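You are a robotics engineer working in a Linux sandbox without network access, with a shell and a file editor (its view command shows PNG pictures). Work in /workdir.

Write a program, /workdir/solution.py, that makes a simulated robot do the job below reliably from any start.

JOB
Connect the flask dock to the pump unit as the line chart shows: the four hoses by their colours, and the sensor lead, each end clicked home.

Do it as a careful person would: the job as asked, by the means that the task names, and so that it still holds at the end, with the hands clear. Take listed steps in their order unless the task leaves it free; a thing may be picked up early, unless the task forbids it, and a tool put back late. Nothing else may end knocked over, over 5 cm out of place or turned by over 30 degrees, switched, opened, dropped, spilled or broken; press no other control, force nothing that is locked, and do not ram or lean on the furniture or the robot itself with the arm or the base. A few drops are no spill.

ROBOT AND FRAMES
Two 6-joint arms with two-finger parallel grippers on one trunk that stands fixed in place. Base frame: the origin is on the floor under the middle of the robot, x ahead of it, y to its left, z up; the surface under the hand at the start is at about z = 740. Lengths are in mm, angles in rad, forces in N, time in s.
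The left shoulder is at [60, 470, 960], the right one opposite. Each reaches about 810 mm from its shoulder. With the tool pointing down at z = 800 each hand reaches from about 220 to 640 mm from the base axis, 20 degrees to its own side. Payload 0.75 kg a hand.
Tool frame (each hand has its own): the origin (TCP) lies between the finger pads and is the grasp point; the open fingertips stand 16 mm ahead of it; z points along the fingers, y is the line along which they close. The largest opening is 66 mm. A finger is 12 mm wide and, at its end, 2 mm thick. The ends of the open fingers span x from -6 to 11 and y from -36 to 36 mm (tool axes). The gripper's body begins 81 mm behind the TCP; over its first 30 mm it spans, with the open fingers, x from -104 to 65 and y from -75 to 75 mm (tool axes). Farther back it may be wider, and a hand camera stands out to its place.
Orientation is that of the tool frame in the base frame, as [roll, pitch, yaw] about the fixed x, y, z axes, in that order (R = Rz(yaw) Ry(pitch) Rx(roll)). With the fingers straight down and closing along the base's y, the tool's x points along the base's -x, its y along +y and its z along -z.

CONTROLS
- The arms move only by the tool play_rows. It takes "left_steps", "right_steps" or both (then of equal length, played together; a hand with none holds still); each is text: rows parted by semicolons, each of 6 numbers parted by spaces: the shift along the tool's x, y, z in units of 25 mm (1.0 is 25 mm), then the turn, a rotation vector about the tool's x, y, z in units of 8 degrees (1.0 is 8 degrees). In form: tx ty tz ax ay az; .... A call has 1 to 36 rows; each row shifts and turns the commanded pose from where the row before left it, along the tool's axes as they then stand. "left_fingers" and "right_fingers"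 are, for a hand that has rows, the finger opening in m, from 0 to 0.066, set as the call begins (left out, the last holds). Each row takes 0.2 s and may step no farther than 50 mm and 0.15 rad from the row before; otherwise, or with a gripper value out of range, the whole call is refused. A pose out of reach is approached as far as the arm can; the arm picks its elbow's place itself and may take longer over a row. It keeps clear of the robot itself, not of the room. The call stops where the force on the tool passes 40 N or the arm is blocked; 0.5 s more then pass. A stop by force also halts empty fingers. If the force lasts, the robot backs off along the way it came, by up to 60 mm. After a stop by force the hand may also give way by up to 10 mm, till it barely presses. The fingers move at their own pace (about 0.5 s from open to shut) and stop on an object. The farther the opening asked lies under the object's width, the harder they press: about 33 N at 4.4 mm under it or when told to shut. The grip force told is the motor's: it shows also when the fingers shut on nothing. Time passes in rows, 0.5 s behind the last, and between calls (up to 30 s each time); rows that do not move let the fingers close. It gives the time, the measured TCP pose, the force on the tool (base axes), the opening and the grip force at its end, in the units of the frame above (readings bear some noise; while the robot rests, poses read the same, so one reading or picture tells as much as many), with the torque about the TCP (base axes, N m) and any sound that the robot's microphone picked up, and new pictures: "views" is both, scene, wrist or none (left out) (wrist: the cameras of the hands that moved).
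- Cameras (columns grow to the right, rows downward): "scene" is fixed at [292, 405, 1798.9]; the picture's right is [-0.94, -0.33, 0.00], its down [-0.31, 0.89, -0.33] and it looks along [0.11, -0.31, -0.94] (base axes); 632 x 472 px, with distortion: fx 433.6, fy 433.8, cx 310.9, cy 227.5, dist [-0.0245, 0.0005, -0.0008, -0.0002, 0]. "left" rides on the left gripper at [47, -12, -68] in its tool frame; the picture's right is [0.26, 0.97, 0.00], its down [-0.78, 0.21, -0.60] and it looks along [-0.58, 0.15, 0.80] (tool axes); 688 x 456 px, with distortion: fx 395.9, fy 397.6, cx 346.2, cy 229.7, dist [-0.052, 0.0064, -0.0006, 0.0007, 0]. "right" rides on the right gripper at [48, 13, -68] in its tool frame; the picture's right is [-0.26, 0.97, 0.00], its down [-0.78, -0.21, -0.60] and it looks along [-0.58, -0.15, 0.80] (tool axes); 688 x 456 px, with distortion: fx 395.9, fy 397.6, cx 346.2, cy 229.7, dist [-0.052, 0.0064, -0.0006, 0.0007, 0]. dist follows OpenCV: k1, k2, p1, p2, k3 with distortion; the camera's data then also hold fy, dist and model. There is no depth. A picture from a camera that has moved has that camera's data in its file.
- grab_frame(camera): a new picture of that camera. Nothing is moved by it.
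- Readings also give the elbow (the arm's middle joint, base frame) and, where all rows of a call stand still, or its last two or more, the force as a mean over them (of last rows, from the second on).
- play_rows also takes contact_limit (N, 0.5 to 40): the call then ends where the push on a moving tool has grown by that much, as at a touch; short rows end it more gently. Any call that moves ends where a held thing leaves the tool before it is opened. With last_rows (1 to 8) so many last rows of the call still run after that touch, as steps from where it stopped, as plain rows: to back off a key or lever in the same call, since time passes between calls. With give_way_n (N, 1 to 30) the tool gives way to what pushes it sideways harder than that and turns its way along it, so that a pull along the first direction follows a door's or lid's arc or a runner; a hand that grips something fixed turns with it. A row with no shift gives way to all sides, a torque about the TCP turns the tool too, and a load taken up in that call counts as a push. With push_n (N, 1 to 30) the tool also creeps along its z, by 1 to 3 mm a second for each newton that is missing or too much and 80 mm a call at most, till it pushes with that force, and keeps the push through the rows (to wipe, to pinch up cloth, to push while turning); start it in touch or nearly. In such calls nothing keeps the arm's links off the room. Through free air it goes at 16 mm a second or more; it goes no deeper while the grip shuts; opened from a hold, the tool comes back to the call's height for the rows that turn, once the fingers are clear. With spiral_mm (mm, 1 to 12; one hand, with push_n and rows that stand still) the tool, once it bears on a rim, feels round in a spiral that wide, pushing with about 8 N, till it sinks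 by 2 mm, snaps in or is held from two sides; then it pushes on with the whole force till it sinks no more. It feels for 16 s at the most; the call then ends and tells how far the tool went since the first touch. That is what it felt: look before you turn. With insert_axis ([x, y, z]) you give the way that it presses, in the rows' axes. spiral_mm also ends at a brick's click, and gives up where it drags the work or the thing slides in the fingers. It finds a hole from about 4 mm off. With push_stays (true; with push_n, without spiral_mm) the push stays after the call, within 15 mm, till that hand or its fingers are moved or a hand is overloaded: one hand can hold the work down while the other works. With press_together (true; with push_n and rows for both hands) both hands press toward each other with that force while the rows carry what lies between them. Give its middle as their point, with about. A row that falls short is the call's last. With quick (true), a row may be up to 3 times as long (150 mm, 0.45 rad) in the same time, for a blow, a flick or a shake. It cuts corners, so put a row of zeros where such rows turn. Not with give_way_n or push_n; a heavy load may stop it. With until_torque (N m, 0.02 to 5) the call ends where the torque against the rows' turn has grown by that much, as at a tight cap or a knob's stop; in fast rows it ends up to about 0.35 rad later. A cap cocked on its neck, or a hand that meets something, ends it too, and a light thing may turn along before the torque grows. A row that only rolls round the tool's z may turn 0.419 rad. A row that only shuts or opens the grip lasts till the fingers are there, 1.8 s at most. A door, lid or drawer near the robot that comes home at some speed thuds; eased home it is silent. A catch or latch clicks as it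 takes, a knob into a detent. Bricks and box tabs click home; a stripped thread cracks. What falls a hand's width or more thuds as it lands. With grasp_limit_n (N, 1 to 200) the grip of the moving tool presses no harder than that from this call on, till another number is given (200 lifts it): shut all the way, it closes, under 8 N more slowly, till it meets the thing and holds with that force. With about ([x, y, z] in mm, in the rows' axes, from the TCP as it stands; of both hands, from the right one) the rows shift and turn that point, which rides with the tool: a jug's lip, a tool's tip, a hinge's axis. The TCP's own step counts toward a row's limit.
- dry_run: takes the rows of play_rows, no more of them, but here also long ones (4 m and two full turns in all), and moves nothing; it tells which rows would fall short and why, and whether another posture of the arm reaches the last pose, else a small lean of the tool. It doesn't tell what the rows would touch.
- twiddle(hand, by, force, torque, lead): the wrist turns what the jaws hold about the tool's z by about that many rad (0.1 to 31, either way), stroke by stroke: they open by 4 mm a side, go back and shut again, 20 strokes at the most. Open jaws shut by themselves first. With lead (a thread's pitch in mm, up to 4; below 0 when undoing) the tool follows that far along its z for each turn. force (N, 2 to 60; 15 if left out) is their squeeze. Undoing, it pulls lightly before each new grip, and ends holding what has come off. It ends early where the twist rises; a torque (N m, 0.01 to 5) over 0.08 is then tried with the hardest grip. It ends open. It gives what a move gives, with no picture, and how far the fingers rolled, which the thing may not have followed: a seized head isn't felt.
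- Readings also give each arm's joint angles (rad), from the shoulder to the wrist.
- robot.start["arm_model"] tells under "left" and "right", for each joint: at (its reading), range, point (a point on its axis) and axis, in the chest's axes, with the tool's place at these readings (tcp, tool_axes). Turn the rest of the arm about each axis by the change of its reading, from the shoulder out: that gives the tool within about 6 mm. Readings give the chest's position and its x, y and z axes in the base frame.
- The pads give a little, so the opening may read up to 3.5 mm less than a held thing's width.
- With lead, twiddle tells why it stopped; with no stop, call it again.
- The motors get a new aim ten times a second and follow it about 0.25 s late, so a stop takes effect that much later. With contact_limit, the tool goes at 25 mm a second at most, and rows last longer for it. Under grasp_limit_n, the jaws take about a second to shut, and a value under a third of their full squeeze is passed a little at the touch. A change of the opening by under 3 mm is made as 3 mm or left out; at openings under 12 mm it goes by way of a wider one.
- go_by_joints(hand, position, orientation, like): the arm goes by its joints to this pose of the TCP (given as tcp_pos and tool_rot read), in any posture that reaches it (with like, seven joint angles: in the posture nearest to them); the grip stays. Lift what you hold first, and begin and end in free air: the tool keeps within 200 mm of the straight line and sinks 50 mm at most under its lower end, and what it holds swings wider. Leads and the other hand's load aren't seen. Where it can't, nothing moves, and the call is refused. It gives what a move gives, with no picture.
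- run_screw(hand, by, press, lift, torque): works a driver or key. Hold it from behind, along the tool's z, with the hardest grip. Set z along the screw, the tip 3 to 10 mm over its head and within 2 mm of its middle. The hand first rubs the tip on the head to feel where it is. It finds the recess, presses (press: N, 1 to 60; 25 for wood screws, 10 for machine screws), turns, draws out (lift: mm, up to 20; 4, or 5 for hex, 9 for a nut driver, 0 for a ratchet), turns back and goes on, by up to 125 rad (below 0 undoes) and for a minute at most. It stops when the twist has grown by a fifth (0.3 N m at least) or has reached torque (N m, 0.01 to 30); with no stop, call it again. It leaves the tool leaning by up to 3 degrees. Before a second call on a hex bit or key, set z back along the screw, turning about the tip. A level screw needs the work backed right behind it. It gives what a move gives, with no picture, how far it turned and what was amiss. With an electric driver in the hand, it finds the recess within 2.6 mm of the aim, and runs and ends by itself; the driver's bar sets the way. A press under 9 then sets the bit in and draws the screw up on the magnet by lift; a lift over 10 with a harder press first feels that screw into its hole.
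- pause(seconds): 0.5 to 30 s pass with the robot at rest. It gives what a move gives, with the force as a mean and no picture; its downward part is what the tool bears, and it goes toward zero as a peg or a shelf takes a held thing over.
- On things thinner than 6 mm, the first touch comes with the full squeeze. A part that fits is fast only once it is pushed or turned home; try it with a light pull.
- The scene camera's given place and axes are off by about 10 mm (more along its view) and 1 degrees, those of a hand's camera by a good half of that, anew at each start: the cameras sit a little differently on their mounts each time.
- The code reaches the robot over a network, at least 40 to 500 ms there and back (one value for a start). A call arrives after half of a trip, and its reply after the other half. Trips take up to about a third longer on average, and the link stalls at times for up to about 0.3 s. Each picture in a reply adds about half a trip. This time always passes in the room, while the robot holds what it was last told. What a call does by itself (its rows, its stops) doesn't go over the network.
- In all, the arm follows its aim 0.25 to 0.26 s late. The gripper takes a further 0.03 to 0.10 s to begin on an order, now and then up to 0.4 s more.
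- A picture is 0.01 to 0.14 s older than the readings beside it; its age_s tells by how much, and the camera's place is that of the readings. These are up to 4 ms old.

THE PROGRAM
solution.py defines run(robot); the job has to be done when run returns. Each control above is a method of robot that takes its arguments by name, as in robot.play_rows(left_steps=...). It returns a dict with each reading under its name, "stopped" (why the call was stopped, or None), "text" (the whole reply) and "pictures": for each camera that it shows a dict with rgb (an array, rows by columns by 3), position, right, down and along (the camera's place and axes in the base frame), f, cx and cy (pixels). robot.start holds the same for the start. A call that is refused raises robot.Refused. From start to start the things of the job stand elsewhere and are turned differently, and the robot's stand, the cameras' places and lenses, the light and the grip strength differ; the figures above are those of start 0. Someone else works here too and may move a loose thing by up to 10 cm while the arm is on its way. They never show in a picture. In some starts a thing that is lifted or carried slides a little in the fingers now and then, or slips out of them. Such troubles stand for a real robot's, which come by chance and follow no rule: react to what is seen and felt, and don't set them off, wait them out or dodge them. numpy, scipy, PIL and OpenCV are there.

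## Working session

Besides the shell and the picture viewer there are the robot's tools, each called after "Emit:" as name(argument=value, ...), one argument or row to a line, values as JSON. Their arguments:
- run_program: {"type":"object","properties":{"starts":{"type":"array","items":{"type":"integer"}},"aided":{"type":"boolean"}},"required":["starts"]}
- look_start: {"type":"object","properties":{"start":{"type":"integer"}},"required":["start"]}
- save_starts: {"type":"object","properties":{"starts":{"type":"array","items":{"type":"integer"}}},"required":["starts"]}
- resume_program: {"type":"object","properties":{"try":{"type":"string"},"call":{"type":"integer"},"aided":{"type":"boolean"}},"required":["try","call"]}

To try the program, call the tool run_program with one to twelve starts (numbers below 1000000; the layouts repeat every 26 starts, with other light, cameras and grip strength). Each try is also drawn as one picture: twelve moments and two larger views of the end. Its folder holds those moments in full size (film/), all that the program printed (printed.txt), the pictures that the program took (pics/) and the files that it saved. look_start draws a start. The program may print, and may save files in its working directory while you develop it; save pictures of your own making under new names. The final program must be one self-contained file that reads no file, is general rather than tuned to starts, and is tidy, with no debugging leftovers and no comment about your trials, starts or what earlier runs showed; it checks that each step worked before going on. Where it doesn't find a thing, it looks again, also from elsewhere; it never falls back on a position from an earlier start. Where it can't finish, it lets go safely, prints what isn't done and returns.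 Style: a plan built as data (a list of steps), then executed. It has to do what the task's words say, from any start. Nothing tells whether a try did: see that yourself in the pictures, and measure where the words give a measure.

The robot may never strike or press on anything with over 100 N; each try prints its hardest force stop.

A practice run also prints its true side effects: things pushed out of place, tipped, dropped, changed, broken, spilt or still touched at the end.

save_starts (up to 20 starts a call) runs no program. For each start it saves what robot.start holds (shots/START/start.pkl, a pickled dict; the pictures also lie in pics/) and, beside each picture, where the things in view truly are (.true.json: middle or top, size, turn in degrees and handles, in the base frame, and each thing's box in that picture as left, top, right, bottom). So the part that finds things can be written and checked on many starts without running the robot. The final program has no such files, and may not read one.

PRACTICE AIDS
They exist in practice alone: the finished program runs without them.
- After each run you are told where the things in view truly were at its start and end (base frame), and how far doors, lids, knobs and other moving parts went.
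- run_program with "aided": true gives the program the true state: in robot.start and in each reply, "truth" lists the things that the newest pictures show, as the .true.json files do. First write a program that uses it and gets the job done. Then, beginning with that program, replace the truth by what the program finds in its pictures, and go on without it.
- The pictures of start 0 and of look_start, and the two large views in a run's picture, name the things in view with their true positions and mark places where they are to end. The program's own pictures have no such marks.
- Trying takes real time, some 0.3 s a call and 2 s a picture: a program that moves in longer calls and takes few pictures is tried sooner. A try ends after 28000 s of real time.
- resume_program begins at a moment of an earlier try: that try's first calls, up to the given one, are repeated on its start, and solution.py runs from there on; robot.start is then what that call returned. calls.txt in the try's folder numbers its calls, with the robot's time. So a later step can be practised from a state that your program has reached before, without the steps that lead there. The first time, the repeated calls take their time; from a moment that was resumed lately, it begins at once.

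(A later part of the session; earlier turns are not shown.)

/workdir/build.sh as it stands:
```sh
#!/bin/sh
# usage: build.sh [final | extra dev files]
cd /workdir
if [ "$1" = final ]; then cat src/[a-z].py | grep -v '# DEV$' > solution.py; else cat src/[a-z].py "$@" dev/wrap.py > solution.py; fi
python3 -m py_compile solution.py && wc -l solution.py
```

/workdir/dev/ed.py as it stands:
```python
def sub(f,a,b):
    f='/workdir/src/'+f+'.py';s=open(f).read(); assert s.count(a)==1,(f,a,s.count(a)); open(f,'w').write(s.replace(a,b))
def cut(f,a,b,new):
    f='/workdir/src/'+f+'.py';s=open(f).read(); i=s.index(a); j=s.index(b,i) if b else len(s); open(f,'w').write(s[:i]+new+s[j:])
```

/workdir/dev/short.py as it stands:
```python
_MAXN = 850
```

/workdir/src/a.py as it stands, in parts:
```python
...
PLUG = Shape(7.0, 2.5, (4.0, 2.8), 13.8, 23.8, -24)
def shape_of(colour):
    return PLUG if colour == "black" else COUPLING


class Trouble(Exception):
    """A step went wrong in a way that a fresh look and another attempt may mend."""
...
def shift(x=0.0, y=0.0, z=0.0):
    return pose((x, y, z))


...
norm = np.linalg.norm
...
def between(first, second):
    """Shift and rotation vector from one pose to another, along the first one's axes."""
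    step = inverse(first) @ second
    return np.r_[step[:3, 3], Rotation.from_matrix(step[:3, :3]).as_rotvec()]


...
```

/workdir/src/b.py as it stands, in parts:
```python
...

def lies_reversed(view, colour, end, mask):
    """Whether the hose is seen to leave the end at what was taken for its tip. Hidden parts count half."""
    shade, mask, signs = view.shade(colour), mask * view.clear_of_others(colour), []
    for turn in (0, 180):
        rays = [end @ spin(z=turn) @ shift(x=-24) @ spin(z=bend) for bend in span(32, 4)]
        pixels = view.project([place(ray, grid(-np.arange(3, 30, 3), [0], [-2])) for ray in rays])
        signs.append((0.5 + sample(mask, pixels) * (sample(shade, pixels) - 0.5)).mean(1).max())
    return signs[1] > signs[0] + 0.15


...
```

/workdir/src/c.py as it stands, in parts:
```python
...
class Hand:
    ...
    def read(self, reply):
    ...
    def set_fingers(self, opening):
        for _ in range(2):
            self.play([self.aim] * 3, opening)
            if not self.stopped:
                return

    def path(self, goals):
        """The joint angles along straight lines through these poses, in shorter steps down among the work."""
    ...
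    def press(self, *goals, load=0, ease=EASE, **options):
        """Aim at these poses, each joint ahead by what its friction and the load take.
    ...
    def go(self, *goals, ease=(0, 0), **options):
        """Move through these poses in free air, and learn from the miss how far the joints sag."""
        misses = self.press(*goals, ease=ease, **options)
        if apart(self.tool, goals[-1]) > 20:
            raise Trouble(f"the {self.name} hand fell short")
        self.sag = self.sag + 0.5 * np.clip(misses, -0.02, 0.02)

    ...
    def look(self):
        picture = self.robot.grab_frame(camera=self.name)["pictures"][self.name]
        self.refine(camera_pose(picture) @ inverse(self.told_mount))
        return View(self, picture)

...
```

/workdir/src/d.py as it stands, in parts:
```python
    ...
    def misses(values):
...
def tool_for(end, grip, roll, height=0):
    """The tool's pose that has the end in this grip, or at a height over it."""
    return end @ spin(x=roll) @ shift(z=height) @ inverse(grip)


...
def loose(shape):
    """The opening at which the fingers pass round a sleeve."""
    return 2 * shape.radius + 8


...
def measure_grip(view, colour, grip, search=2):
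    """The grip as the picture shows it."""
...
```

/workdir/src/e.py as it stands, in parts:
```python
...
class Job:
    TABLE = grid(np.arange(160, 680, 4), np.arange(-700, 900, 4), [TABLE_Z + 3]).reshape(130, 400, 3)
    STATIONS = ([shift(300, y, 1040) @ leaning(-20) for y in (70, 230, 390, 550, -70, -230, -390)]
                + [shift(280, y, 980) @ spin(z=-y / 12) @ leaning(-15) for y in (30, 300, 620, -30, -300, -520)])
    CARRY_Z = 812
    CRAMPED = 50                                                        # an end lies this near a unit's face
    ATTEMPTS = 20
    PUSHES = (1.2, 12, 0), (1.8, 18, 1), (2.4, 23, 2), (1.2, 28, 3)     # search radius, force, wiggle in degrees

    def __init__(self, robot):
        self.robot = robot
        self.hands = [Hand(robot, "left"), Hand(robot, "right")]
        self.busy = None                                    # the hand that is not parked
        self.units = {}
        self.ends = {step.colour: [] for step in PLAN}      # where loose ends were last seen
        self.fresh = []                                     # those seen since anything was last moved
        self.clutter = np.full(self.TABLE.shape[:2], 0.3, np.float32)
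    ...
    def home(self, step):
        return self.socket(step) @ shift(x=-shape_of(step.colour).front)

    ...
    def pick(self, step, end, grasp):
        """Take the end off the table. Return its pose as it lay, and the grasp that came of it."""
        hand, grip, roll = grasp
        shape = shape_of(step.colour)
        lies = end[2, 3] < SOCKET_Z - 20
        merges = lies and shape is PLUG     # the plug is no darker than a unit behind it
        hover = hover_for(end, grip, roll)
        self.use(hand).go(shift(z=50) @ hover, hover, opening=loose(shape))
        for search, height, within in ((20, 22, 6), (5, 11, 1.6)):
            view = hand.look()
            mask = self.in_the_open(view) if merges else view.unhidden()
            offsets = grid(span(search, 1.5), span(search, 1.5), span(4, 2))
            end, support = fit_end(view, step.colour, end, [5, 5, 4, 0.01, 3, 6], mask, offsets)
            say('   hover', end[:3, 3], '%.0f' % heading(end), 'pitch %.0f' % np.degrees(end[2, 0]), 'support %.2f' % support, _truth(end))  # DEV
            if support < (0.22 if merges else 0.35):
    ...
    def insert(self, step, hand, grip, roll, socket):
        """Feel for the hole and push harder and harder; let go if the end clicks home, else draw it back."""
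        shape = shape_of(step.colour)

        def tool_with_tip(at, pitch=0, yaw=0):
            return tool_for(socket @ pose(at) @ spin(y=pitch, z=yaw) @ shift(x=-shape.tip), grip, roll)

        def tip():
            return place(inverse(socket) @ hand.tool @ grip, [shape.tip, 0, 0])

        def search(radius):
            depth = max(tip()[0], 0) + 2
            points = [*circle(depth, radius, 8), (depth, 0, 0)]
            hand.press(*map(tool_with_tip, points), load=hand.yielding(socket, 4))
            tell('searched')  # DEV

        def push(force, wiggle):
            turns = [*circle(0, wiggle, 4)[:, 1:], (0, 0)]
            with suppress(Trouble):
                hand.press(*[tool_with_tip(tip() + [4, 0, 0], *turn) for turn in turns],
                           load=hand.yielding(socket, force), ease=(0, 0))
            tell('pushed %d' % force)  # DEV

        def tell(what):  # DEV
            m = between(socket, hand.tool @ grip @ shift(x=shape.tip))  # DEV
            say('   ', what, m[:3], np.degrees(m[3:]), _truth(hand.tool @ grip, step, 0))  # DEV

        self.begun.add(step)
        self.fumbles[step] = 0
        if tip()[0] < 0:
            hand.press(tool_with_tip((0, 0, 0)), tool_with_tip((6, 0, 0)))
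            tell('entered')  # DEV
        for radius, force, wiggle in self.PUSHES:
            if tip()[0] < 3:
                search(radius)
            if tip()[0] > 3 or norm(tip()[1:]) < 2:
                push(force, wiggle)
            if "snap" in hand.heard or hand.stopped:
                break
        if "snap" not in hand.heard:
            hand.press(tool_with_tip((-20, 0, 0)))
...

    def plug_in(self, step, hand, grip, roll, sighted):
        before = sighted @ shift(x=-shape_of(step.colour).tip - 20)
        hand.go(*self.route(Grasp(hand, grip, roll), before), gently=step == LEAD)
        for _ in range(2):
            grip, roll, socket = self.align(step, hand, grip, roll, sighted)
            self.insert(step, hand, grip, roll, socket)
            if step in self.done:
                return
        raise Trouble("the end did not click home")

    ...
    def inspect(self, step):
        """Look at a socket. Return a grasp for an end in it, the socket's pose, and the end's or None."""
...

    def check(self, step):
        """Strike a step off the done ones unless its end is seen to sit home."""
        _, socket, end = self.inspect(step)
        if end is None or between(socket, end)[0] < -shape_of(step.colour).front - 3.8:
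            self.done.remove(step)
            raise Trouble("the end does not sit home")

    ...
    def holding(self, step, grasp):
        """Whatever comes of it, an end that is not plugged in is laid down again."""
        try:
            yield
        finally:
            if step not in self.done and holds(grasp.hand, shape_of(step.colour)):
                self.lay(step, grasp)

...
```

```bash
cd /workdir && python3 - <<'E'
import glob,re,numpy as np
ok=[];bad=[]
for f in sorted(glob.glob('runs/03[0-6]_*/out.txt')):
    L=open(f).read().split('\n');seq=None;seqs=[];miss=None
    for i,l in enumerate(L):
        m=re.match(r'\s+(entered|searched|pushed \d+|miss) \[(.*?)\]',l)
        if not m: continue
        v=np.array([float(x) for x in m.group(2).split()])
        if m.group(1)=='miss': miss=v;continue
        if m.group(1)=='entered': seq=[('m',miss)];seqs.append((seq,L[i-1].split()[2]))
        if seq is not None: seq.append((m.group(1),v))
    for s,h in seqs:
        e=s[1][1]
        if e[0]>3: ok.append(e)
        else:
            k=max(i for i,x in enumerate(s[:7]) if x[0] in('entered','searched'))
            print(f[5:17],h,' '.join('%s(%.1f %.1f %.1f)'%(a[0],*v) for a,v in s[:k+2]))
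print(len(ok))
E
```

```text
030_start105 r m(-4.7 -0.1 -0.7) e(1.4 -0.4 -1.5) s(4.8 -1.4 -0.8) p(10.2 -1.1 -1.0)
030_start105 r m(-3.8 0.0 -0.3) e(1.4 0.1 -1.7) s(4.6 -1.3 -0.9) p(10.3 -1.0 -1.2)
030_start105 r m(-3.8 -0.3 -0.7) e(2.8 0.7 -1.6) s(3.7 -0.3 -1.4) p(6.3 -0.2 -1.5)
030_start106 r m(-5.8 -0.6 -0.1) e(1.7 1.8 2.1) s(1.6 1.7 1.3) s(1.6 1.6 0.6) p(2.5 1.5 0.2) s(5.9 -1.0 -1.1) p(15.3 -1.4 -0.6)
030_start106 l m(-3.3 0.4 0.5) e(2.4 -0.9 -1.4) s(5.4 0.0 -1.1) p(9.7 -0.1 -1.2)
030_start107 r m(-4.1 -0.5 -0.3) e(2.4 0.6 -0.2) s(4.7 -0.0 -0.7) p(9.5 0.0 -0.7)
030_start108 r m(-4.6 -0.3 -0.8) e(0.9 3.0 -0.0) s(4.6 -0.9 -0.8) p(9.3 -0.6 -1.0)
030_start109 r m(-3.5 0.8 -0.1) e(2.4 -0.2 -1.1) s(5.1 -0.9 -0.7) p(10.3 -0.9 -0.7)
030_start109 l m(-3.4 0.2 0.1) e(1.8 0.2 -0.8) s(4.5 0.1 -0.4) p(9.3 0.4 -0.5)
030_start109 r m(-3.7 0.4 0.6) e(2.4 0.6 -1.3) s(4.6 -0.6 -1.5) p(10.2 -0.4 -1.6)
030_start111 r m(-4.3 0.6 0.6) e(2.1 0.4 -1.0) s(5.8 -0.3 -1.0) p(11.4 -0.2 -1.4)
030_start111 l m(-5.1 -0.8 -0.0) e(0.6 -2.8 -1.0) s(2.2 0.4 -0.7) p(8.6 0.6 0.4)
030_start111 r m(-4.2 -0.3 0.2) e(1.4 2.0 -0.6) s(4.6 -1.2 -1.0) p(10.5 -1.1 0.2)
030_start115 r m(-3.9 -0.4 0.3) e(1.6 1.0 -0.9) s(4.3 0.6 -1.3) p(9.9 0.6 -1.2)
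030_start115 r m(-3.8 -0.8 -0.7) e(0.2 2.4 0.4) s(3.3 -0.5 -0.8) p(8.7 -0.3 -0.4)
030_start115 r m(-4.4 0.7 -0.0) e(1.4 0.5 -0.4) s(4.4 -0.1 -0.6) p(9.6 0.4 -0.4)
030_start115 r m(-4.8 -0.1 -0.3) e(1.0 0.4 -1.1) s(2.9 -0.2 -0.7) p(5.0 -0.3 -0.4)
030_start115 r m(-4.0 0.1 0.8) e(1.7 1.5 -0.7) s(3.8 0.8 -0.9) p(8.6 0.8 -0.2)
030_start116 r m(-4.2 1.0 0.5) e(2.2 0.3 -0.5) s(4.9 -0.5 -0.5) p(10.1 -0.6 -0.6)
030_start116 r m(-3.2 -0.4 1.0) e(2.7 -0.4 -2.1) s(3.8 -0.4 -1.1) p(5.1 -0.4 -1.8)
030_start117 l m(-3.4 0.6 -0.8) e(2.4 0.0 -0.8) s(5.3 0.2 -0.4) p(10.2 0.4 -0.6)
030_start117 r m(-3.6 0.2 0.2) e(1.7 1.0 -1.0) s(3.5 -0.4 -0.8) p(6.7 -0.7 -1.1)
030_start118 l m(-4.0 0.5 -0.7) e(0.7 -0.2 -1.8) s(4.2 0.2 0.1) p(9.1 0.3 -0.0)
030_start118 r m(-3.7 -0.8 -0.5) e(0.5 3.8 0.6) s(3.5 0.0 0.0) p(8.1 -0.4 0.5)
030_start118 l m(-3.7 -0.4 -0.8) e(1.8 -0.1 -1.4) s(4.8 0.4 -0.5) p(9.8 0.6 -0.8)
030_start118 r m(-3.6 -1.0 0.4) e(0.2 3.9 0.2) s(3.6 -0.6 -0.0) p(9.2 -0.6 0.8)
032_start113 r m(-3.8 -0.3 0.8) e(2.6 -1.1 -1.8) s(6.2 -1.9 -1.2) p(11.3 -1.6 -1.6)
032_start113 r m(-2.9 0.2 -0.0) e(2.7 0.9 -1.4) s(5.1 -0.4 -1.6) p(9.1 -0.2 -1.7)
032_start120 l m(-4.0 0.5 0.8) e(1.7 0.2 -0.9) s(4.5 0.5 -0.4) p(9.6 0.5 -0.5)
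032_start122 r m(-4.2 -0.7 -0.4) e(2.8 0.1 -1.0) s(5.5 -0.5 -1.5) p(10.8 -0.2 -1.3)
032_start122 l m(-4.1 0.1 0.6) e(1.9 0.2 -1.3) s(5.3 0.1 -1.2) p(10.3 0.3 -1.3)
032_start122 r m(-3.3 -0.4 0.9) e(0.8 3.0 -0.8) s(0.8 2.1 -1.1) s(3.9 -0.6 -1.5) p(12.1 -0.7 -1.4)
032_start123 l m(-4.7 -0.5 0.8) e(0.1 -4.0 1.2) s(1.7 -0.6 -0.0) p(6.4 0.1 1.2)
032_start123 r m(-3.5 -0.1 -0.6) e(2.5 0.5 -1.0) s(5.5 0.1 -0.7) p(10.5 -0.3 -1.2)
032_start123 r m(-3.7 -0.8 -0.4) e(1.8 0.8 -0.7) s(4.4 -0.4 -0.5) p(10.0 -0.4 -0.8)
032_start124 r m(-3.8 -0.6 -0.7) e(2.2 0.2 -0.9) s(5.0 -0.5 -1.1) p(9.3 -0.2 -0.9)
032_start124 l m(-3.7 0.2 0.2) e(2.1 0.3 -1.1) s(4.4 0.5 -0.1) p(8.4 0.3 0.1)
032_start124 l m(-3.3 -0.0 -0.7) e(1.8 0.2 -1.0) s(4.7 0.2 -0.2) p(9.6 -0.1 -0.3)
032_start124 r m(-2.7 -0.7 -0.1) e(3.0 0.4 -0.9) s(4.2 -0.3 -1.5) p(6.5 -0.4 -1.9)
032_start125 r m(-3.6 0.4 0.4) e(2.5 0.3 -1.0) s(5.1 -0.3 -0.2) p(10.5 -0.4 -0.7)
032_start125 r m(-4.1 0.2 0.7) e(1.3 3.1 1.4) s(1.1 1.5 1.5) s(1.1 0.6 1.9) s(1.3 2.1 1.3) s(1.0 1.1 1.0) p(3.4 0.9 -0.5)
032_start125 r m(-3.9 -0.7 0.9) e(2.8 0.1 -1.2) s(4.8 -0.1 -1.1) p(10.0 -0.2 -1.5)
032_start125 r m(-4.0 -0.0 -1.2) e(2.9 1.1 -1.0) s(4.0 -0.3 -1.1) p(8.1 -0.4 -1.6)
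032_start127 r m(-4.2 0.1 -0.2) e(2.2 0.4 -1.2) s(5.3 -0.2 -0.6) p(10.6 -0.4 -0.9)
032_start127 l m(-3.3 -0.3 0.5) e(1.0 -2.8 -1.0) s(2.6 0.0 -0.2) p(10.1 0.0 -0.2)
032_start129 r m(-3.4 -0.1 -0.0) e(2.3 1.1 0.3) s(5.3 0.6 0.7) p(11.0 0.8 0.8)
032_start129 r m(-4.6 -0.8 -0.3) e(0.3 4.3 -0.8) s(3.6 -0.9 0.3) p(7.7 -0.7 0.3)
032_start129 r m(-3.4 0.5 0.7) e(2.5 0.9 -0.7) s(4.5 -0.1 -0.8) p(8.0 -0.2 -1.2)
032_start130 l m(-3.1 0.6 -0.1) e(2.3 -0.2 -1.1) s(4.6 0.2 0.1) p(10.0 -0.0 0.0)
032_start130 l m(-2.9 0.6 0.8) e(2.4 -0.6 -0.7) s(5.5 0.1 -0.6) p(10.0 0.1 -0.7)
032_start130 r m(-2.4 -0.7 -0.3) e(3.0 -0.4 -1.0) p(6.5 0.1 -1.8)
032_start138 r m(-3.5 -0.3 0.1) e(0.6 2.0 1.0) s(1.0 -0.2 1.3) p(2.6 -1.4 -0.7) s(5.1 -1.0 -0.1) p(11.8 -1.8 0.6)
032_start138 r m(-3.8 0.2 -0.5) e(0.8 2.9 -0.5) s(2.7 -0.4 -0.2) p(8.7 -0.8 -0.6)
033_start125 r m(-3.6 0.2 0.7) e(0.3 3.0 -0.5) s(2.4 -0.4 -0.6) p(9.9 -0.6 -1.0)
034_start125 r m(-3.4 -0.0 0.3) e(1.7 0.6 -1.5) s(4.3 -0.8 -0.9) p(10.2 -0.7 -1.0)
035_start125 l m(-3.5 0.8 -0.1) e(2.1 -0.2 -0.9) s(5.4 -0.1 -0.5) p(10.5 0.2 -0.6)
036_start131 l m(-4.1 -0.6 -0.4) e(0.4 -2.7 -1.5) s(0.4 -2.6 -1.4) s(0.5 -3.0 -1.3) s(0.5 -2.6 -1.3) s(4.3 0.7 -0.3) p(18.8 0.6 0.9)
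036_start131 r m(-3.5 -0.3 -0.4) e(3.0 1.0 -1.6) p(5.9 -0.2 -1.4)
036_start132 r m(-3.9 -0.3 -0.9) e(0.5 3.9 0.7) s(0.8 1.8 1.5) s(0.9 2.7 1.7) s(0.7 3.9 1.1) s(4.6 -0.9 -1.1) p(13.6 -1.4 0.4)
036_start132 l m(-3.4 -0.1 0.4) e(2.4 -0.1 -1.4) s(5.0 0.7 -1.2) p(8.9 0.4 -1.2)
036_start133 r m(-4.1 -0.2 0.1) e(0.7 3.4 0.3) s(1.8 -0.4 -0.8) p(6.9 -0.3 0.9)
036_start133 r m(-3.2 0.1 0.6) e(3.0 0.8 -1.2) p(6.3 -0.2 -1.6)
183
```

```bash
cd /workdir && python3 - <<'E'
import sys;sys.path.insert(0,'dev')
from ed import *
sub('e','''    PUSHES = (1.2, 12, 0), (1.8, 18, 1), (2.4, 23, 2), (1.2, 28, 3)     # search radius, force, wiggle in degrees
''','''    SEARCHES = 1.2, 1.8, 1.2, 2.4, 1.2                                  # radii in which to feel for the hole
    PUSHES = (12, 0), (18, 1), (23, 2), (27, 3), (30, 1)                # force, and wiggle in degrees
''')
sub('e','''"""Feel for the hole and push harder and harder; let go if the end clicks home, else draw it back."""''',
 '''"""Feel for the hole, push harder and harder till the end clicks, and let go. Draw it back if it misses."""''')
cut('e','''        for radius, force, wiggle in self.PUSHES:''','''    def plug_in(''','''        searches, pushes = list(self.SEARCHES), list(self.PUSHES)
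        while pushes and (searches or tip()[0] >= 3) and "snap" not in hand.heard and not hand.stopped:
            if tip()[0] < 3:
                search(searches.pop(0))
            if tip()[0] >= 3 or norm(tip()[1:]) < 2:
                push(*pushes.pop(0))
        clicked = "snap" in hand.heard
        if clicked:
            self.done.append(step)
            push(20, 0)
        elif tip()[0] < 6:
            hand.press(tool_with_tip((-20, 0, 0)))
            return
        hand.press(tool_with_tip(tip() - [1.5, 0, 0]))
        tell('relaxed')  # DEV
        hand.set_fingers(loose(shape))
        hand.go(tool_for(socket @ shift(x=-shape.front - 3), grip, roll, 25),
                tool_for(socket @ shift(x=-70), grip, roll, 90))
        if not clicked:
            raise Trouble("the end sticks in its socket without a click")

''')
sub('e','''raise Trouble("the end did not click home")''','''raise Trouble("the end did not find the hole")''')
sub('e','''    def check(self, step):
        """Strike a step off the done ones unless its end is seen to sit home."""
        _, socket, end = self.inspect(step)
        if end is None or between(socket, end)[0] < -shape_of(step.colour).front - 3.8:
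''','''    def check(self, step):
        """Strike a step off the done ones unless its end is seen to sit home."""
        _, socket, end = self.inspect(step)
        if end is None or not sits_home(socket, end, shape_of(step.colour)):
''')
sub('e','''        hand, grip, roll = grasp
        with self.holding(step, self.pick(step, end, grasp)[1]):
            self.insert(step, hand, measure_grip(hand.look(), step.colour, grip, 4), roll, socket)
        return True
''','''        if sits_home(socket, end, shape_of(step.colour)) and self.setbacks[step]:
            self.done.append(step)      # it has been pushed in vain, as it can go no further
            return True
        hand, grip, roll = grasp
        with self.holding(step, self.pick(step, end, grasp)[1]):
            self.insert(step, hand, measure_grip(hand.look(), step.colour, grip, 4), roll, socket)
        return True
''')
sub('b','''def lies_reversed(''','''def sits_home(socket, end, shape):
    """Whether an end, as fitted to a picture, is as deep in its socket as a clicked one looks."""
    return between(socket, end)[0] > -shape.front - (2.6 if shape is PLUG else 3.8)


def lies_reversed(''')
E
./build.sh dev/short.py
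```

```text
1463 solution.py
```

Emit:
run_program(
  starts=[134,135,136,137,139,140,141,142,143,144,145,151],
  aided=true,
)

```text
start 134: the program ran to its end; ended at 1003 s after 501 calls; force stops 1, the hardest at 40 N; side effects: none; picture: runs/037_start134/film.png
truly, at the start (base frame, mm): red hose middle [445.0, 213.0, 743.0]; hose coupling middle [464.0, 510.0, 748.0], turned -4.0 degrees; hose coupling middle [430.0, -84.0, 748.0], turned -3.0 degrees; green hose middle [306.0, 0.0, 743.0]; hose coupling middle [268.0, 295.0, 748.0], turned -170.0 degrees; hose coupling middle [344.0, -294.0, 748.0], turned -5.0 degrees; blue hose middle [360.0, 119.0, 743.0]; hose coupling middle [342.0, 416.0, 748.0], turned -175.0 degrees; hose coupling middle [378.0, -177.0, 748.0], turned -164.0 degrees; yellow hose middle [414.0, 121.0, 744.0]; hose coupling middle [412.0, 418.0, 748.0], turned -178.0 degrees; hose coupling middle [417.0, -177.0, 749.0], turned -47.0 degrees; sensor lead middle [471.0, -5.0, 745.0]; sensor plug middle [437.0, -156.0, 747.0], turned -1.0 degrees
truly, at the end (base frame, mm): red hose middle [354.0, 173.0, 760.0]; hose coupling middle [499.0, 305.0, 785.0], turned -88.0 degrees; hose coupling middle [499.0, 45.0, 785.0], turned -94.0 degrees; green hose middle [364.0, 141.0, 759.0]; hose coupling middle [499.0, 196.0, 785.0], turned -89.0 degrees; hose coupling middle [499.0, -10.0, 784.0], turned -94.0 degrees; blue hose middle [388.0, 146.0, 762.0]; hose coupling middle [499.0, 360.0, 785.0], turned 73.0 degrees; hose coupling middle [499.0, -64.0, 785.0], turned -101.0 degrees; yellow hose middle [371.0, 69.0, 768.0]; hose coupling middle [499.0, 250.0, 785.0], turned -67.0 degrees; hose coupling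 middle [499.0, -119.0, 785.0], turned -91.0 degrees; sensor lead middle [482.0, -25.0, 754.0]; sensor plug middle [496.0, -178.0, 785.0], turned -92.0 degrees
yellow to TAP 4: the fingers shut to 12.2 mm, which is not the sleeve
yellow to TAP 4: the fingers shut to 13.0 mm, which is not the sleeve
black to SENSOR: the end has slid in the fingers

start 135: the program ran to its end; ended at 910 s after 436 calls; force stops 0; side effects: none; picture: runs/037_start135/film.png
truly, at the start (base frame, mm): red hose middle [446.0, 258.0, 747.0]; hose coupling middle [438.0, 551.0, 748.0], turned 3.0 degrees; hose coupling middle [372.0, -17.0, 749.0], turned -164.0 degrees; green hose middle [242.0, 200.0, 743.0]; hose coupling middle [259.0, -96.0, 748.0], turned -9.0 degrees; blue hose middle [406.0, 235.0, 745.0]; hose coupling middle [369.0, 528.0, 748.0], turned 178.0 degrees; hose coupling middle [483.0, -50.0, 748.0], turned 12.0 degrees; yellow hose middle [417.0, 40.0, 744.0]; hose coupling middle [463.0, 328.0, 749.0], turned 173.0 degrees; hose coupling middle [415.0, -256.0, 748.0], turned -2.0 degrees; sensor lead middle [450.0, 18.0, 745.0]; sensor plug middle [469.0, -215.0, 747.0], turned -176.0 degrees; line chart middle [771.0, 123.0, 918.0], turned -88.0 degrees
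truly, at the end (base frame, mm): red hose middle [359.0, 246.0, 760.0]; hose coupling middle [499.0, 355.0, 785.0], turned 119.0 degrees; hose coupling middle [499.0, 95.0, 785.0], turned 92.0 degrees; green hose middle [351.0, 136.0, 761.0]; hose coupling middle [499.0, 245.0, 785.0], turned -91.0 degrees; hose coupling middle [499.0, 40.0, 785.0], turned -92.0 degrees; blue hose middle [388.0, 197.0, 764.0]; hose coupling middle [499.0, 410.0, 785.0], turned 51.0 degrees; hose coupling middle [499.0, -15.0, 785.0], turned 120.0 degrees; yellow hose middle [373.0, 117.0, 760.0]; hose coupling middle [499.0, 300.0, 785.0], turned 88.0 degrees; hose coupling middle [499.0, -70.0, 785.0], turned -101.0 degrees; sensor lead middle [422.0, 36.0, 762.0]; sensor plug middle [496.0, -128.0, 785.0], turned 91.0 degrees; hot tag middle [490.0, -650.0, 765.0], turned -96.0 degrees

start 136: the program ran to its end; ended at 775 s after 409 calls; force stops 0; side effects: none; picture: runs/037_start136/film.png
truly, at the start (base frame, mm): red hose middle [372.0, 128.0, 743.0]; hose coupling middle [369.0, 424.0, 748.0], turned -5.0 degrees; hose coupling middle [391.0, -168.0, 748.0], turned 1.0 degrees; green hose middle [247.0, 191.0, 743.0]; hose coupling middle [229.0, 487.0, 748.0], turned -174.0 degrees; hose coupling middle [265.0, -106.0, 748.0], turned -9.0 degrees; blue hose middle [455.0, 222.0, 743.0]; hose coupling middle [421.0, 518.0, 748.0], turned -172.0 degrees; hose coupling middle [489.0, -73.0, 748.0], turned -161.0 degrees; yellow hose middle [338.0, 282.0, 743.0]; hose coupling middle [328.0, -15.0, 748.0], turned -4.0 degrees; sensor lead middle [448.0, 78.0, 744.0]; sensor plug middle [487.0, -147.0, 747.0], turned 180.0 degrees; line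 chart middle [767.0, 192.0, 918.0], turned -87.0 degrees
truly, at the end (base frame, mm): red hose middle [354.0, 276.0, 759.0]; hose coupling middle [499.0, 405.0, 785.0], turned -86.0 degrees; hose coupling middle [499.0, 145.0, 785.0], turned -93.0 degrees; green hose middle [351.0, 184.0, 762.0]; hose coupling middle [499.0, 295.0, 785.0], turned -88.0 degrees; hose coupling middle [499.0, 90.0, 785.0], turned -91.0 degrees; blue hose middle [391.0, 247.0, 758.0]; hose coupling middle [499.0, 460.0, 785.0], turned 89.0 degrees; hose coupling middle [499.0, 35.0, 785.0], turned 91.0 degrees; yellow hose middle [372.0, 168.0, 763.0]; hose coupling middle [499.0, 350.0, 785.0], turned 56.0 degrees; sensor lead middle [423.0, 86.0, 761.0]; sensor plug middle [496.0, -78.0, 785.0], turned 89.0 degrees; hot tag middle [490.0, -600.0, 765.0], turned -96.0 degrees

start 137: the program ran to its end; ended at 932 s after 442 calls; force stops 0; side effects: none; picture: runs/037_start137/film.png
truly, at the start (base frame, mm): red hose middle [395.0, -46.0, 743.0]; hose coupling middle [420.0, 250.0, 748.0], turned -4.0 degrees; hose coupling middle [342.0, -338.0, 748.0], turned -13.0 degrees; green hose middle [242.0, -15.0, 743.0]; hose coupling middle [223.0, 281.0, 748.0], turned -174.0 degrees; hose coupling middle [261.0, -312.0, 748.0], turned -8.0 degrees; blue hose middle [442.0, 61.0, 743.0]; hose coupling middle [471.0, 357.0, 748.0], turned 176.0 degrees; hose coupling middle [412.0, -234.0, 748.0], turned -171.0 degrees; yellow hose middle [286.0, 77.0, 743.0]; hose coupling middle [302.0, 374.0, 748.0], turned -180.0 degrees; hose coupling middle [272.0, -219.0, 748.0], turned -4.0 degrees; sensor lead middle [449.0, -74.0, 743.0]; sensor plug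 middle [427.0, -306.0, 747.0], turned -178.0 degrees
truly, at the end (base frame, mm): red hose middle [370.0, 133.0, 761.0]; hose coupling middle [499.0, 255.0, 785.0], turned -80.0 degrees; hose coupling middle [499.0, -5.0, 785.0], turned -89.0 degrees; green hose middle [351.0, 43.0, 761.0]; hose coupling middle [499.0, 145.0, 785.0], turned -26.0 degrees; hose coupling middle [499.0, -60.0, 785.0], turned -89.0 degrees; blue hose middle [387.0, 102.0, 761.0]; hose coupling middle [499.0, 310.0, 785.0], turned 89.0 degrees; hose coupling middle [499.0, -115.0, 785.0], turned -93.0 degrees; yellow hose middle [372.0, 17.0, 761.0]; hose coupling middle [499.0, 200.0, 785.0], turned -89.0 degrees; hose coupling middle [499.0, -170.0, 785.0], turned -94.0 degrees; sensor lead middle [431.0, -64.0, 752.0]; sensor plug middle [496.0, -228.0, 785.0], turned 92.0 degrees
red to TAP 1: the right hand stopped in row 7 (right hand): the held thing left the tool; the commanded pose is now the measured one

start 139: the program ran to its end; ended at 869 s after 449 calls; force stops 0; side effects: none; picture: runs/037_start139/film.png
truly, at the start (base frame, mm): red hose middle [471.0, 36.0, 743.0]; hose coupling middle [443.0, 331.0, 748.0], turned 4.0 degrees; hose coupling middle [492.0, -260.0, 748.0], turned 0.0 degrees; green hose middle [302.0, 247.0, 743.0]; hose coupling middle [281.0, 544.0, 748.0], turned -174.0 degrees; hose coupling middle [324.0, -49.0, 748.0], turned -8.0 degrees; blue hose middle [422.0, 166.0, 743.0]; hose coupling middle [384.0, 460.0, 748.0], turned -170.0 degrees; hose coupling middle [407.0, -128.0, 751.0], turned 8.0 degrees; yellow hose middle [332.0, 93.0, 743.0]; hose coupling middle [328.0, 390.0, 748.0], turned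 -176.0 degrees; hose coupling middle [336.0, -204.0, 748.0], turned -1.0 degrees; sensor lead middle [412.0, -4.0, 744.0]; sensor plug middle [414.0, -232.0, 747.0], turned -174.0 degrees; line chart middle [757.0, 105.0, 918.0], turned -90.0 degrees
truly, at the end (base frame, mm): red hose middle [354.0, 182.0, 759.0]; hose coupling middle [499.0, 305.0, 785.0], turned -88.0 degrees; hose coupling middle [499.0, 45.0, 785.0], turned -91.0 degrees; green hose middle [351.0, 87.0, 762.0]; hose coupling middle [499.0, 195.0, 785.0], turned -89.0 degrees; hose coupling middle [499.0, -10.0, 785.0], turned -91.0 degrees; blue hose middle [389.0, 147.0, 760.0]; hose coupling middle [499.0, 360.0, 785.0], turned -87.0 degrees; hose coupling middle [499.0, -65.0, 785.0], turned 94.0 degrees; yellow hose middle [372.0, 67.0, 763.0]; hose coupling middle [499.0, 250.0, 785.0], turned -85.0 degrees; hose coupling middle [499.0, -120.0, 785.0], turned 105.0 degrees; sensor lead middle [423.0, -7.0, 765.0]; sensor plug middle [496.0, -178.0, 785.0], turned 91.0 degrees

start 140: the program ran to its end; ended at 1065 s after 476 calls; force stops 0; side effects: none; picture: runs/037_start140/film.png
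truly, at the start (base frame, mm): red hose middle [431.0, 51.0, 743.0]; hose coupling middle [469.0, 346.0, 748.0], turned -8.0 degrees; hose coupling middle [392.0, -243.0, 748.0], turned -10.0 degrees; green hose middle [233.0, 161.0, 743.0]; hose coupling middle [225.0, 458.0, 748.0], turned -176.0 degrees; hose coupling middle [240.0, -136.0, 748.0], turned -11.0 degrees; blue hose middle [487.0, 119.0, 743.0]; hose coupling middle [482.0, 416.0, 748.0], turned -178.0 degrees; hose coupling middle [492.0, -178.0, 748.0], turned -161.0 degrees; yellow hose middle [317.0, 97.0, 743.0]; hose coupling middle [286.0, 393.0, 748.0], turned -171.0 degrees; hose coupling middle [348.0, -198.0, 748.0], turned 5.0 degrees; sensor lead middle [483.0, -59.0, 746.0]; sensor plug middle [467.0, -297.0, 747.0], turned 174.0 degrees
truly, at the end (base frame, mm): red hose middle [370.0, 181.0, 760.0]; hose coupling middle [499.0, 305.0, 785.0], turned 76.0 degrees; green hose middle [351.0, 87.0, 761.0]; hose coupling middle [499.0, 195.0, 785.0], turned -90.0 degrees; hose coupling middle [499.0, -10.0, 785.0], turned -91.0 degrees; blue hose middle [388.0, 150.0, 760.0]; hose coupling middle [499.0, 360.0, 785.0], turned 60.0 degrees; yellow hose middle [373.0, 66.0, 760.0]; hose coupling middle [499.0, 250.0, 785.0], turned -84.0 degrees; hose coupling middle [499.0, -120.0, 785.0], turned 118.0 degrees; sensor lead middle [430.0, -31.0, 764.0]; sensor plug middle [496.0, -178.0, 785.0], turned -92.0 degrees

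start 141: the program ran to its end; ended at 882 s after 387 calls; force stops 0; side effects: none; picture: runs/037_start141/film.png
truly, at the start (base frame, mm): red hose middle [349.0, 177.0, 743.0]; hose coupling middle [348.0, 474.0, 748.0], turned -1.0 degrees; hose coupling middle [347.0, -120.0, 748.0], turned -3.0 degrees; green hose middle [330.0, 168.0, 745.0]; hose coupling middle [264.0, 452.0, 748.0], turned -176.0 degrees; hose coupling middle [483.0, -77.0, 749.0], turned 9.0 degrees; blue hose middle [381.0, 32.0, 743.0]; hose coupling middle [427.0, 326.0, 748.0], turned 172.0 degrees; hose coupling middle [334.0, -261.0, 748.0], turned -140.0 degrees; yellow hose middle [268.0, 53.0, 745.0]; hose coupling middle [279.0, 349.0, 749.0], turned -74.0 degrees; hose coupling middle [269.0, -244.0, 748.0], turned -5.0 degrees; sensor lead middle [458.0, -47.0, 743.0]; sensor plug middle [436.0, -282.0, 747.0], turned -177.0 degrees
truly, at the end (base frame, mm): red hose middle [353.0, 177.0, 763.0]; hose coupling middle [499.0, 305.0, 786.0], turned -96.0 degrees; hose coupling middle [499.0, 45.0, 785.0], turned 116.0 degrees; green hose middle [352.0, 103.0, 759.0]; hose coupling middle [499.0, 195.0, 785.0], turned -72.0 degrees; hose coupling middle [499.0, -10.0, 785.0], turned 93.0 degrees; blue hose middle [390.0, 148.0, 759.0]; hose coupling middle [499.0, 360.0, 785.0], turned 88.0 degrees; hose coupling middle [499.0, -65.0, 785.0], turned -103.0 degrees; yellow hose middle [372.0, 66.0, 762.0]; hose coupling middle [499.0, 250.0, 785.0], turned 88.0 degrees; hose coupling middle [499.0, -120.0, 785.0], turned -92.0 degrees; sensor lead middle [428.0, -26.0, 752.0]; sensor plug middle [496.0, -178.0, 785.0], turned -145.0 degrees
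yellow to TAP 4: the right hand stopped in row 1 (right hand): the held thing left the tool; the commanded pose is now the measured one

start 142: the program ran to its end; ended at 808 s after 395 calls; force stops 0; side effects: none; picture: runs/037_start142/film.png
truly, at the start (base frame, mm): red hose middle [415.0, -11.0, 745.0]; hose coupling middle [405.0, 286.0, 748.0], turned 5.0 degrees; hose coupling middle [391.0, -306.0, 748.0], turned 176.0 degrees; green hose middle [305.0, 169.0, 743.0]; hose coupling middle [342.0, 463.0, 748.0], turned 175.0 degrees; hose coupling middle [267.0, -126.0, 748.0], turned -19.0 degrees; blue hose middle [416.0, 79.0, 743.0]; hose coupling middle [460.0, 371.0, 748.0], turned 177.0 degrees; hose coupling middle [370.0, -214.0, 748.0], turned -13.0 degrees; yellow hose middle [383.0, 163.0, 743.0]; hose coupling middle [397.0, 460.0, 748.0], turned 179.0 degrees; hose coupling middle [352.0, -131.0, 748.0], turned -13.0 degrees; sensor lead middle [478.0, -57.0, 744.0]; sensor plug middle [466.0, -294.0, 747.0], turned 4.0 degrees
truly, at the end (base frame, mm): red hose middle [375.0, 149.0, 765.0]; hose coupling middle [499.0, 305.0, 785.0], turned 90.0 degrees; hose coupling middle [499.0, 44.0, 785.0], turned 92.0 degrees; green hose middle [351.0, 85.0, 763.0]; hose coupling middle [499.0, 195.0, 785.0], turned 127.0 degrees; hose coupling middle [499.0, -10.0, 785.0], turned 91.0 degrees; blue hose middle [409.0, 150.0, 767.0]; hose coupling middle [499.0, 360.0, 785.0], turned -86.0 degrees; hose coupling middle [499.0, -64.0, 785.0], turned -92.0 degrees; yellow hose middle [379.0, 83.0, 762.0]; hose coupling middle [499.0, 250.0, 785.0], turned -90.0 degrees; hose coupling middle [499.0, -120.0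, 785.0], turned 111.0 degrees; sensor lead middle [432.0, -32.0, 752.0]; sensor plug middle [496.0, -178.0, 785.0], turned 93.0 degrees

start 143: the program ran to its end; ended at 773 s after 392 calls; force stops 0; side effects: none; picture: runs/037_start143/film.png
truly, at the start (base frame, mm): red hose middle [424.0, 44.0, 745.0]; hose coupling middle [485.0, 331.0, 749.0], turned -114.0 degrees; hose coupling middle [385.0, -248.0, 748.0], turned -12.0 degrees; green hose middle [251.0, 188.0, 743.0]; hose coupling middle [237.0, 485.0, 748.0], turned -175.0 degrees; hose coupling middle [265.0, -109.0, 748.0], turned -9.0 degrees; blue hose middle [436.0, 132.0, 745.0]; hose coupling middle [452.0, 429.0, 748.0], turned 177.0 degrees; hose coupling middle [421.0, -164.0, 748.0], turned -7.0 degrees; yellow hose middle [339.0, 164.0, 743.0]; hose coupling middle [356.0, 461.0, 748.0], turned 180.0 degrees; hose coupling middle [324.0, -132.0, 748.0], turned -5.0 degrees; sensor lead middle [457.0, -36.0, 743.0]; sensor plug middle [436.0, -271.0, 747.0], turned 175.0 degrees
truly, at the end (base frame, mm): red hose middle [364.0, 138.0, 760.0]; hose coupling middle [499.0, 305.0, 785.0], turned 88.0 degrees; green hose middle [351.0, 86.0, 761.0]; blue hose middle [390.0, 148.0, 759.0]; hose coupling middle [499.0, 360.0, 785.0], turned 48.0 degrees; yellow hose middle [375.0, 76.0, 760.0]; hose coupling middle [499.0, 250.0, 785.0], turned -88.0 degrees; sensor lead middle [429.0, -20.0, 751.0]

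start 144: the program ran to its end; ended at 733 s after 391 calls; force stops 0; side effects: none; picture: runs/037_start144/film.png
truly, at the start (base frame, mm): red hose middle [406.0, 29.0, 743.0]; hose coupling middle [452.0, 322.0, 748.0], turned -10.0 degrees; hose coupling middle [360.0, -264.0, 748.0], turned -12.0 degrees; green hose middle [307.0, 188.0, 743.0]; hose coupling middle [349.0, 482.0, 748.0], turned 174.0 degrees; hose coupling middle [265.0, -107.0, 748.0], turned -20.0 degrees; blue hose middle [346.0, 26.0, 743.0]; hose coupling middle [401.0, 318.0, 748.0], turned 171.0 degrees; hose coupling middle [292.0, -266.0, 748.0], turned -169.0 degrees; yellow hose middle [291.0, 141.0, 745.0]; hose coupling middle [293.0, 438.0, 748.0], turned -1.0 degrees; hose coupling middle [301.0, -156.0, 748.0], turned -175.0 degrees; sensor lead middle [450.0, -18.0, 743.0]; sensor plug middle [420.0, -247.0, 747.0], turned 178.0 degrees
truly, at the end (base frame, mm): red hose middle [357.0, 153.0, 762.0]; hose coupling middle [499.0, 305.0, 785.0], turned -89.0 degrees; hose coupling middle [499.0, 45.0, 785.0], turned -90.0 degrees; green hose middle [354.0, 122.0, 764.0]; hose coupling middle [499.0, 195.0, 785.0], turned 83.0 degrees; blue hose middle [387.0, 149.0, 766.0]; hose coupling middle [499.0, 360.0, 786.0], turned -95.0 degrees; hose coupling middle [499.0, -65.0, 785.0], turned -93.0 degrees; yellow hose middle [372.0, 68.0, 760.0]; hose coupling middle [499.0, 250.0, 785.0], turned -88.0 degrees; hose coupling middle [499.0, -120.0, 785.0], turned -92.0 degrees; sensor lead middle [432.0, -10.0, 752.0]; sensor plug middle [496.0, -178.0, 785.0], turned -84.0 degrees

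start 145: the program ran to its end; ended at 881 s after 421 calls; force stops 0; side effects: none; picture: runs/037_start145/film.png
truly, at the start (base frame, mm): red hose middle [399.0, 0.0, 745.0]; hose coupling middle [497.0, 277.0, 749.0], turned -32.0 degrees; hose coupling middle [350.0, -291.0, 748.0], turned 180.0 degrees; green hose middle [273.0, 213.0, 743.0]; hose coupling middle [302.0, 508.0, 748.0], turned 177.0 degrees; hose coupling middle [245.0, -83.0, 748.0], turned -18.0 degrees; blue hose middle [454.0, 137.0, 743.0]; hose coupling middle [418.0, 432.0, 748.0], turned -173.0 degrees; hose coupling middle [495.0, -157.0, 748.0], turned 3.0 degrees; yellow hose middle [289.0, 47.0, 743.0]; hose coupling middle [296.0, 344.0, 748.0], turned -178.0 degrees; hose coupling middle [282.0, -250.0, 748.0], turned -3.0 degrees; sensor lead middle [478.0, -30.0, 745.0]; sensor plug middle [472.0, -264.0, 747.0], turned 173.0 degrees
truly, at the end (base frame, mm): red hose middle [354.0, 180.0, 760.0]; hose coupling middle [499.0, 305.0, 785.0], turned -87.0 degrees; hose coupling middle [499.0, 45.0, 785.0], turned -91.0 degrees; green hose middle [351.0, 92.0, 760.0]; blue hose middle [391.0, 147.0, 759.0]; hose coupling middle [499.0, 360.0, 785.0], turned 91.0 degrees; hose coupling middle [499.0, -65.0, 785.0], turned 91.0 degrees; yellow hose middle [371.0, 68.0, 768.0]; hose coupling middle [499.0, 250.0, 785.0], turned 62.0 degrees; hose coupling middle [499.0, -120.0, 785.0], turned -90.0 degrees; sensor lead middle [427.0, -13.0, 760.0]; sensor plug middle [496.0, -178.0, 785.0], turned -91.0 degrees

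start 151: the program ran to its end; ended at 1143 s after 562 calls; force stops 2, the hardest at 40 N; side effects: none; picture: runs/037_start151/film.png
truly, at the start (base frame, mm): red hose middle [400.0, 213.0, 743.0]; hose coupling middle [375.0, 509.0, 748.0], turned 4.0 degrees; hose coupling middle [425.0, -83.0, 748.0], turned 2.0 degrees; green hose middle [330.0, 30.0, 743.0]; hose coupling middle [322.0, 327.0, 748.0], turned -176.0 degrees; hose coupling middle [338.0, -267.0, 748.0], turned -11.0 degrees; blue hose middle [476.0, 70.0, 743.0]; hose coupling middle [451.0, 366.0, 748.0], turned -174.0 degrees; hose coupling middle [502.0, -226.0, 748.0], turned -167.0 degrees; yellow hose middle [257.0, 52.0, 743.0]; hose coupling middle [222.0, 347.0, 748.0], turned -170.0 degrees; hose coupling middle [292.0, -243.0, 748.0], turned 5.0 degrees; sensor lead middle [473.0, -56.0, 746.0]; sensor plug middle [456.0, -294.0, 747.0], turned 13.0 degrees
truly, at the end (base frame, mm): red hose middle [408.0, 220.0, 762.0]; hose coupling middle [498.0, 305.0, 786.0], turned -91.0 degrees; hose coupling middle [499.0, 45.0, 785.0], turned -101.0 degrees; green hose middle [351.0, 87.0, 759.0]; hose coupling middle [499.0, 195.0, 785.0], turned -88.0 degrees; hose coupling middle [499.0, -10.0, 785.0], turned -92.0 degrees; blue hose middle [401.0, 144.0, 761.0]; hose coupling middle [499.0, 360.0, 785.0], turned 87.0 degrees; hose coupling middle [499.0, -65.0, 785.0], turned 94.0 degrees; yellow hose middle [372.0, 67.0, 763.0]; hose coupling middle [499.0, 250.0, 785.0], turned -74.0 degrees; hose coupling middle [499.0, -120.0, 785.0], turned -90.0 degrees; sensor lead middle [421.0, -15.0, 759.0]; sensor plug middle [496.0, -178.0, 785.0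], turned -88.0 degrees
red to TAP 1: the fingers shut to 8.2 mm, which is not the sleeve
```

```bash
cd /workdir && cat > sv <<'E'
#!/bin/sh
# sv RUNPREFIX: last nine inspections per start, and force stops
for d in runs/$1_*; do echo "$(basename $d) $(grep inspected $d/out.txt | tail -9 | sed -E 's/.*\[ *(-?[0-9.]+) .*TRUE \[([0-9]+),.*/\1:\2/' | tr '\n' ' ') att $(grep -c ^STEP $d/out.txt) high $(grep -c '^   HIGH' $d/out.txt) snaps $(grep -c snap $d/out.txt)"; grep -E "^[0-9].*passed its limit" $d/out.txt | sed -E 's/ +/ /g' | cut -c1-150; done
E
chmod +x sv; ./sv 037; ./st 037_start134; echo; ./st 037_start151
```

```text
037_start134 -1.5:496 -1.9:499 -2.2:499 -2.9:499 -2.5:499 -2.5:499 -2.2:499 -2.5:499 -2.3:499  att 14 high 2 snaps 9
211 push/press l t419 [494.7 42. 796. ] F [-3 2 6] op 15.1 stopped in row 4 (left hand): the force on the tool passed its limit at 40 N (the readings 
037_start135 -1.4:496 -1.9:499 -2.1:499 -2.1:499 -2.3:499 -2.1:499 -2.4:499 -2.:499 -2.5:499  att 12 high 0 snaps 9
037_start136 -1.4:496 -2.:499 -2.3:499 -2.2:499 -2.3:499 -2.3:499 -2.1:499 -2.3:499 -2.1:499  att 10 high 0 snaps 9
037_start137 -1.4:496 -2.1:499 -2.:499 -1.7:499 -1.8:499 -2.2:499 -2.:499 -2.:499 -2.3:499  att 12 high 0 snaps 9
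037_start139 -1.5:496 -1.9:499 -1.9:499 -2.1:499 -2.3:499 -2.2:499 -2.3:499 -2.4:499 -2.4:499  att 13 high 1 snaps 9
037_start140 -1.5:496 -2.1:499 -2.1:499 -1.9:499 -1.9:499 -2.:499 -2.4:499 -2.3:499 -2.2:499  att 14 high 1 snaps 9
037_start141 -1.4:496 -2.:499 -2.:499 -2.1:499 -2.1:499 -2.2:499 -2.2:499 -1.1:499 -2.2:499  att 10 high 0 snaps 9
037_start142 -1.7:496 -2.1:499 -2.:499 -2.2:499 -1.5:499 -1.3:499 -1.7:499 -2.:499 -2.4:499  att 10 high 0 snaps 9
037_start143 -1.5:496 -2.3:499 -2.5:499 -2.4:499 -2.2:499 -2.3:499 -2.3:499 -2.4:499 -2.3:499  att 11 high 0 snaps 9
037_start144 -1.6:496 -2.3:499 -2.4:499 -2.4:499 -1.9:499 -2.2:499 -2.2:499 -2.1:499 -1.3:499  att 10 high 0 snaps 9
037_start145 -1.4:496 -1.5:499 -1.9:499 -2.:499 -2.3:499 -2.3:499 -2.1:499 -2.3:499 -2.1:499  att 11 high 0 snaps 9
037_start151 -1.2:496 -2.1:499 -2.8:499 -2.3:499 -2.2:499 -2.2:499 -2.2:499 -2.3:498 -2.2:499  att 17 high 1 snaps 9
275 pick/set_fingers l t560 [395.8 -9.3 759.9] F [ 4 -2 2] op 8.2 stopped in row 3 (left hand): the force on the tool passed its limit at 40 N (the re
347 push/press l t717 [499.1 299.5 797.4] F [-7 1 10] op 15.2 stopped in row 4 (left hand): the force on the tool passed its limit at 40 N (the readin
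blue FILTER @53 l roll 0 lean 24 [342 416 746] 94 p12 p18 ! p23 p20
green HIGHLAND @85 l roll 7 lean 24 [267 295 746] 97 p12 p18 ! p23 p20
green TAP2 @116 r roll 0 lean 24 [ 341 -291 745] -80 S S p12 S p18 p23 ! p27 p20
red TAP1 @158 l roll 14 lean 24 [432 -83 748] -91 NOROLL lay at [382 -50 748] -90 roll 0
red TAP1 @185 l roll 0 lean 24 [381 -53 748] -97 p12 p18 ! p23 p20
blue TAP3 @217 r roll 0 lean 24 [ 371 -129 746] -76 S p12 p18 ! p23 p20
red HOUSE @253 l roll 0 lean 24 [476 537 747] 79 p12 p18 ! p23 p20
yellow VALLEY @282 l roll 0 lean 24 [408 416 746] 82 p12 p18 ! p23 p20
yellow TAP4 @314 r roll 0 lean 24 [ 430 -175 747] -68 TROUBLE the fingers shut to 12.2 mm, which is not the sleeve
yellow TAP4 @336 r roll 7 lean 24 [ 434 -172 747] -68 TROUBLE the fingers shut to 13.0 mm, which is not the sleeve
yellow TAP4 @354
yellow TAP4 @386 r roll 7 lean 24 [435 -11 749 ] -37 S p12 p18 ! p23 p20
black SENSOR @418 r roll 14 lean 24 [ 455 -160 746] -66 lay at [ 405 -205 747 ] 0 roll 0 TROUBLE the end has slid in the fingers
black SENSOR @445 r roll 0 lean 24 [ 409 -194 741] -30 p12 ! p18 p20 I0.98 I1.00 I1.00 I0.92 I0.98 I0.94 I1.00 I0.93 I0.95

blue TAP3 @52 r roll 7 lean -156 [ 498 -219 746] -85 NOROLL lay at [ 400 -203 748] -75 roll 0
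blue FILTER @72 l roll -7 lean -148 [446 363 749] 100 NOROLL lay at [399 378 748] 90 roll 0
blue FILTER @90 l roll 0 lean 24 [397 387 747] 95 p12 p18 ! p23 p20
yellow VALLEY @118 l roll 21 lean 24 [214 345 748] 97 NOROLL lay at [291 362 748] 60 roll 0
yellow VALLEY @138 l roll 0 lean 24 [290 366 747] 68 p12 p18 ! p23 p20
red TAP1 @168 l roll 7 lean 24 [426 -80 748] -80 NOROLL lay at [364 -65 748] -75 roll 0
red TAP1 @192 l roll 0 lean 24 [363 -73 748 ] -94 NOROLL lay at [400 -9 748] -90 roll 0
blue TAP3 @219 r roll 0 lean 24 [ 378 -117 744] -94 S S p12 S S p18 ! p23 p20
red TAP1 @258 l roll 0 lean 24 [384 -9 748] -92 TROUBLE the fingers shut to 8.2 mm, which is not the sleeve
red TAP1 @283 l roll 0 lean 24 [351 -44 749] -134 S p12 ! p18 p20
red HOUSE @321 l roll 0 lean 24 [270 279 748] -147 p12 p18 p23 ! p27 p20
green HIGHLAND @352 l roll 7 lean 24 [291 329 747] 94 p12 p18 ! p23 p20
green TAP2 @384 r roll 0 lean 24 [ 337 -289 743] -82 p12 ! p18 p20
yellow TAP4 @422 r roll -14 lean 24 [ 238 -173 745 ] -98 NOROLL lay at [ 292 -175 748] -60 roll 0
yellow TAP4 @443 r roll 0 lean 24 [ 288 -179 745] -71 p12 p18 ! p23 p20
black SENSOR @478 r roll 14 lean 24 [ 472 -195 745] -45 NOROLL lay at [ 400 -201 747 ] -45 roll 0
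black SENSOR @500 r roll 0 lean 24 [ 398 -207 744] -58 p12 ! p18 p20 I0.96 I0.98 I1.00 I0.86 I0.98 I1.00 I1.00 I0.98 I1.00
```

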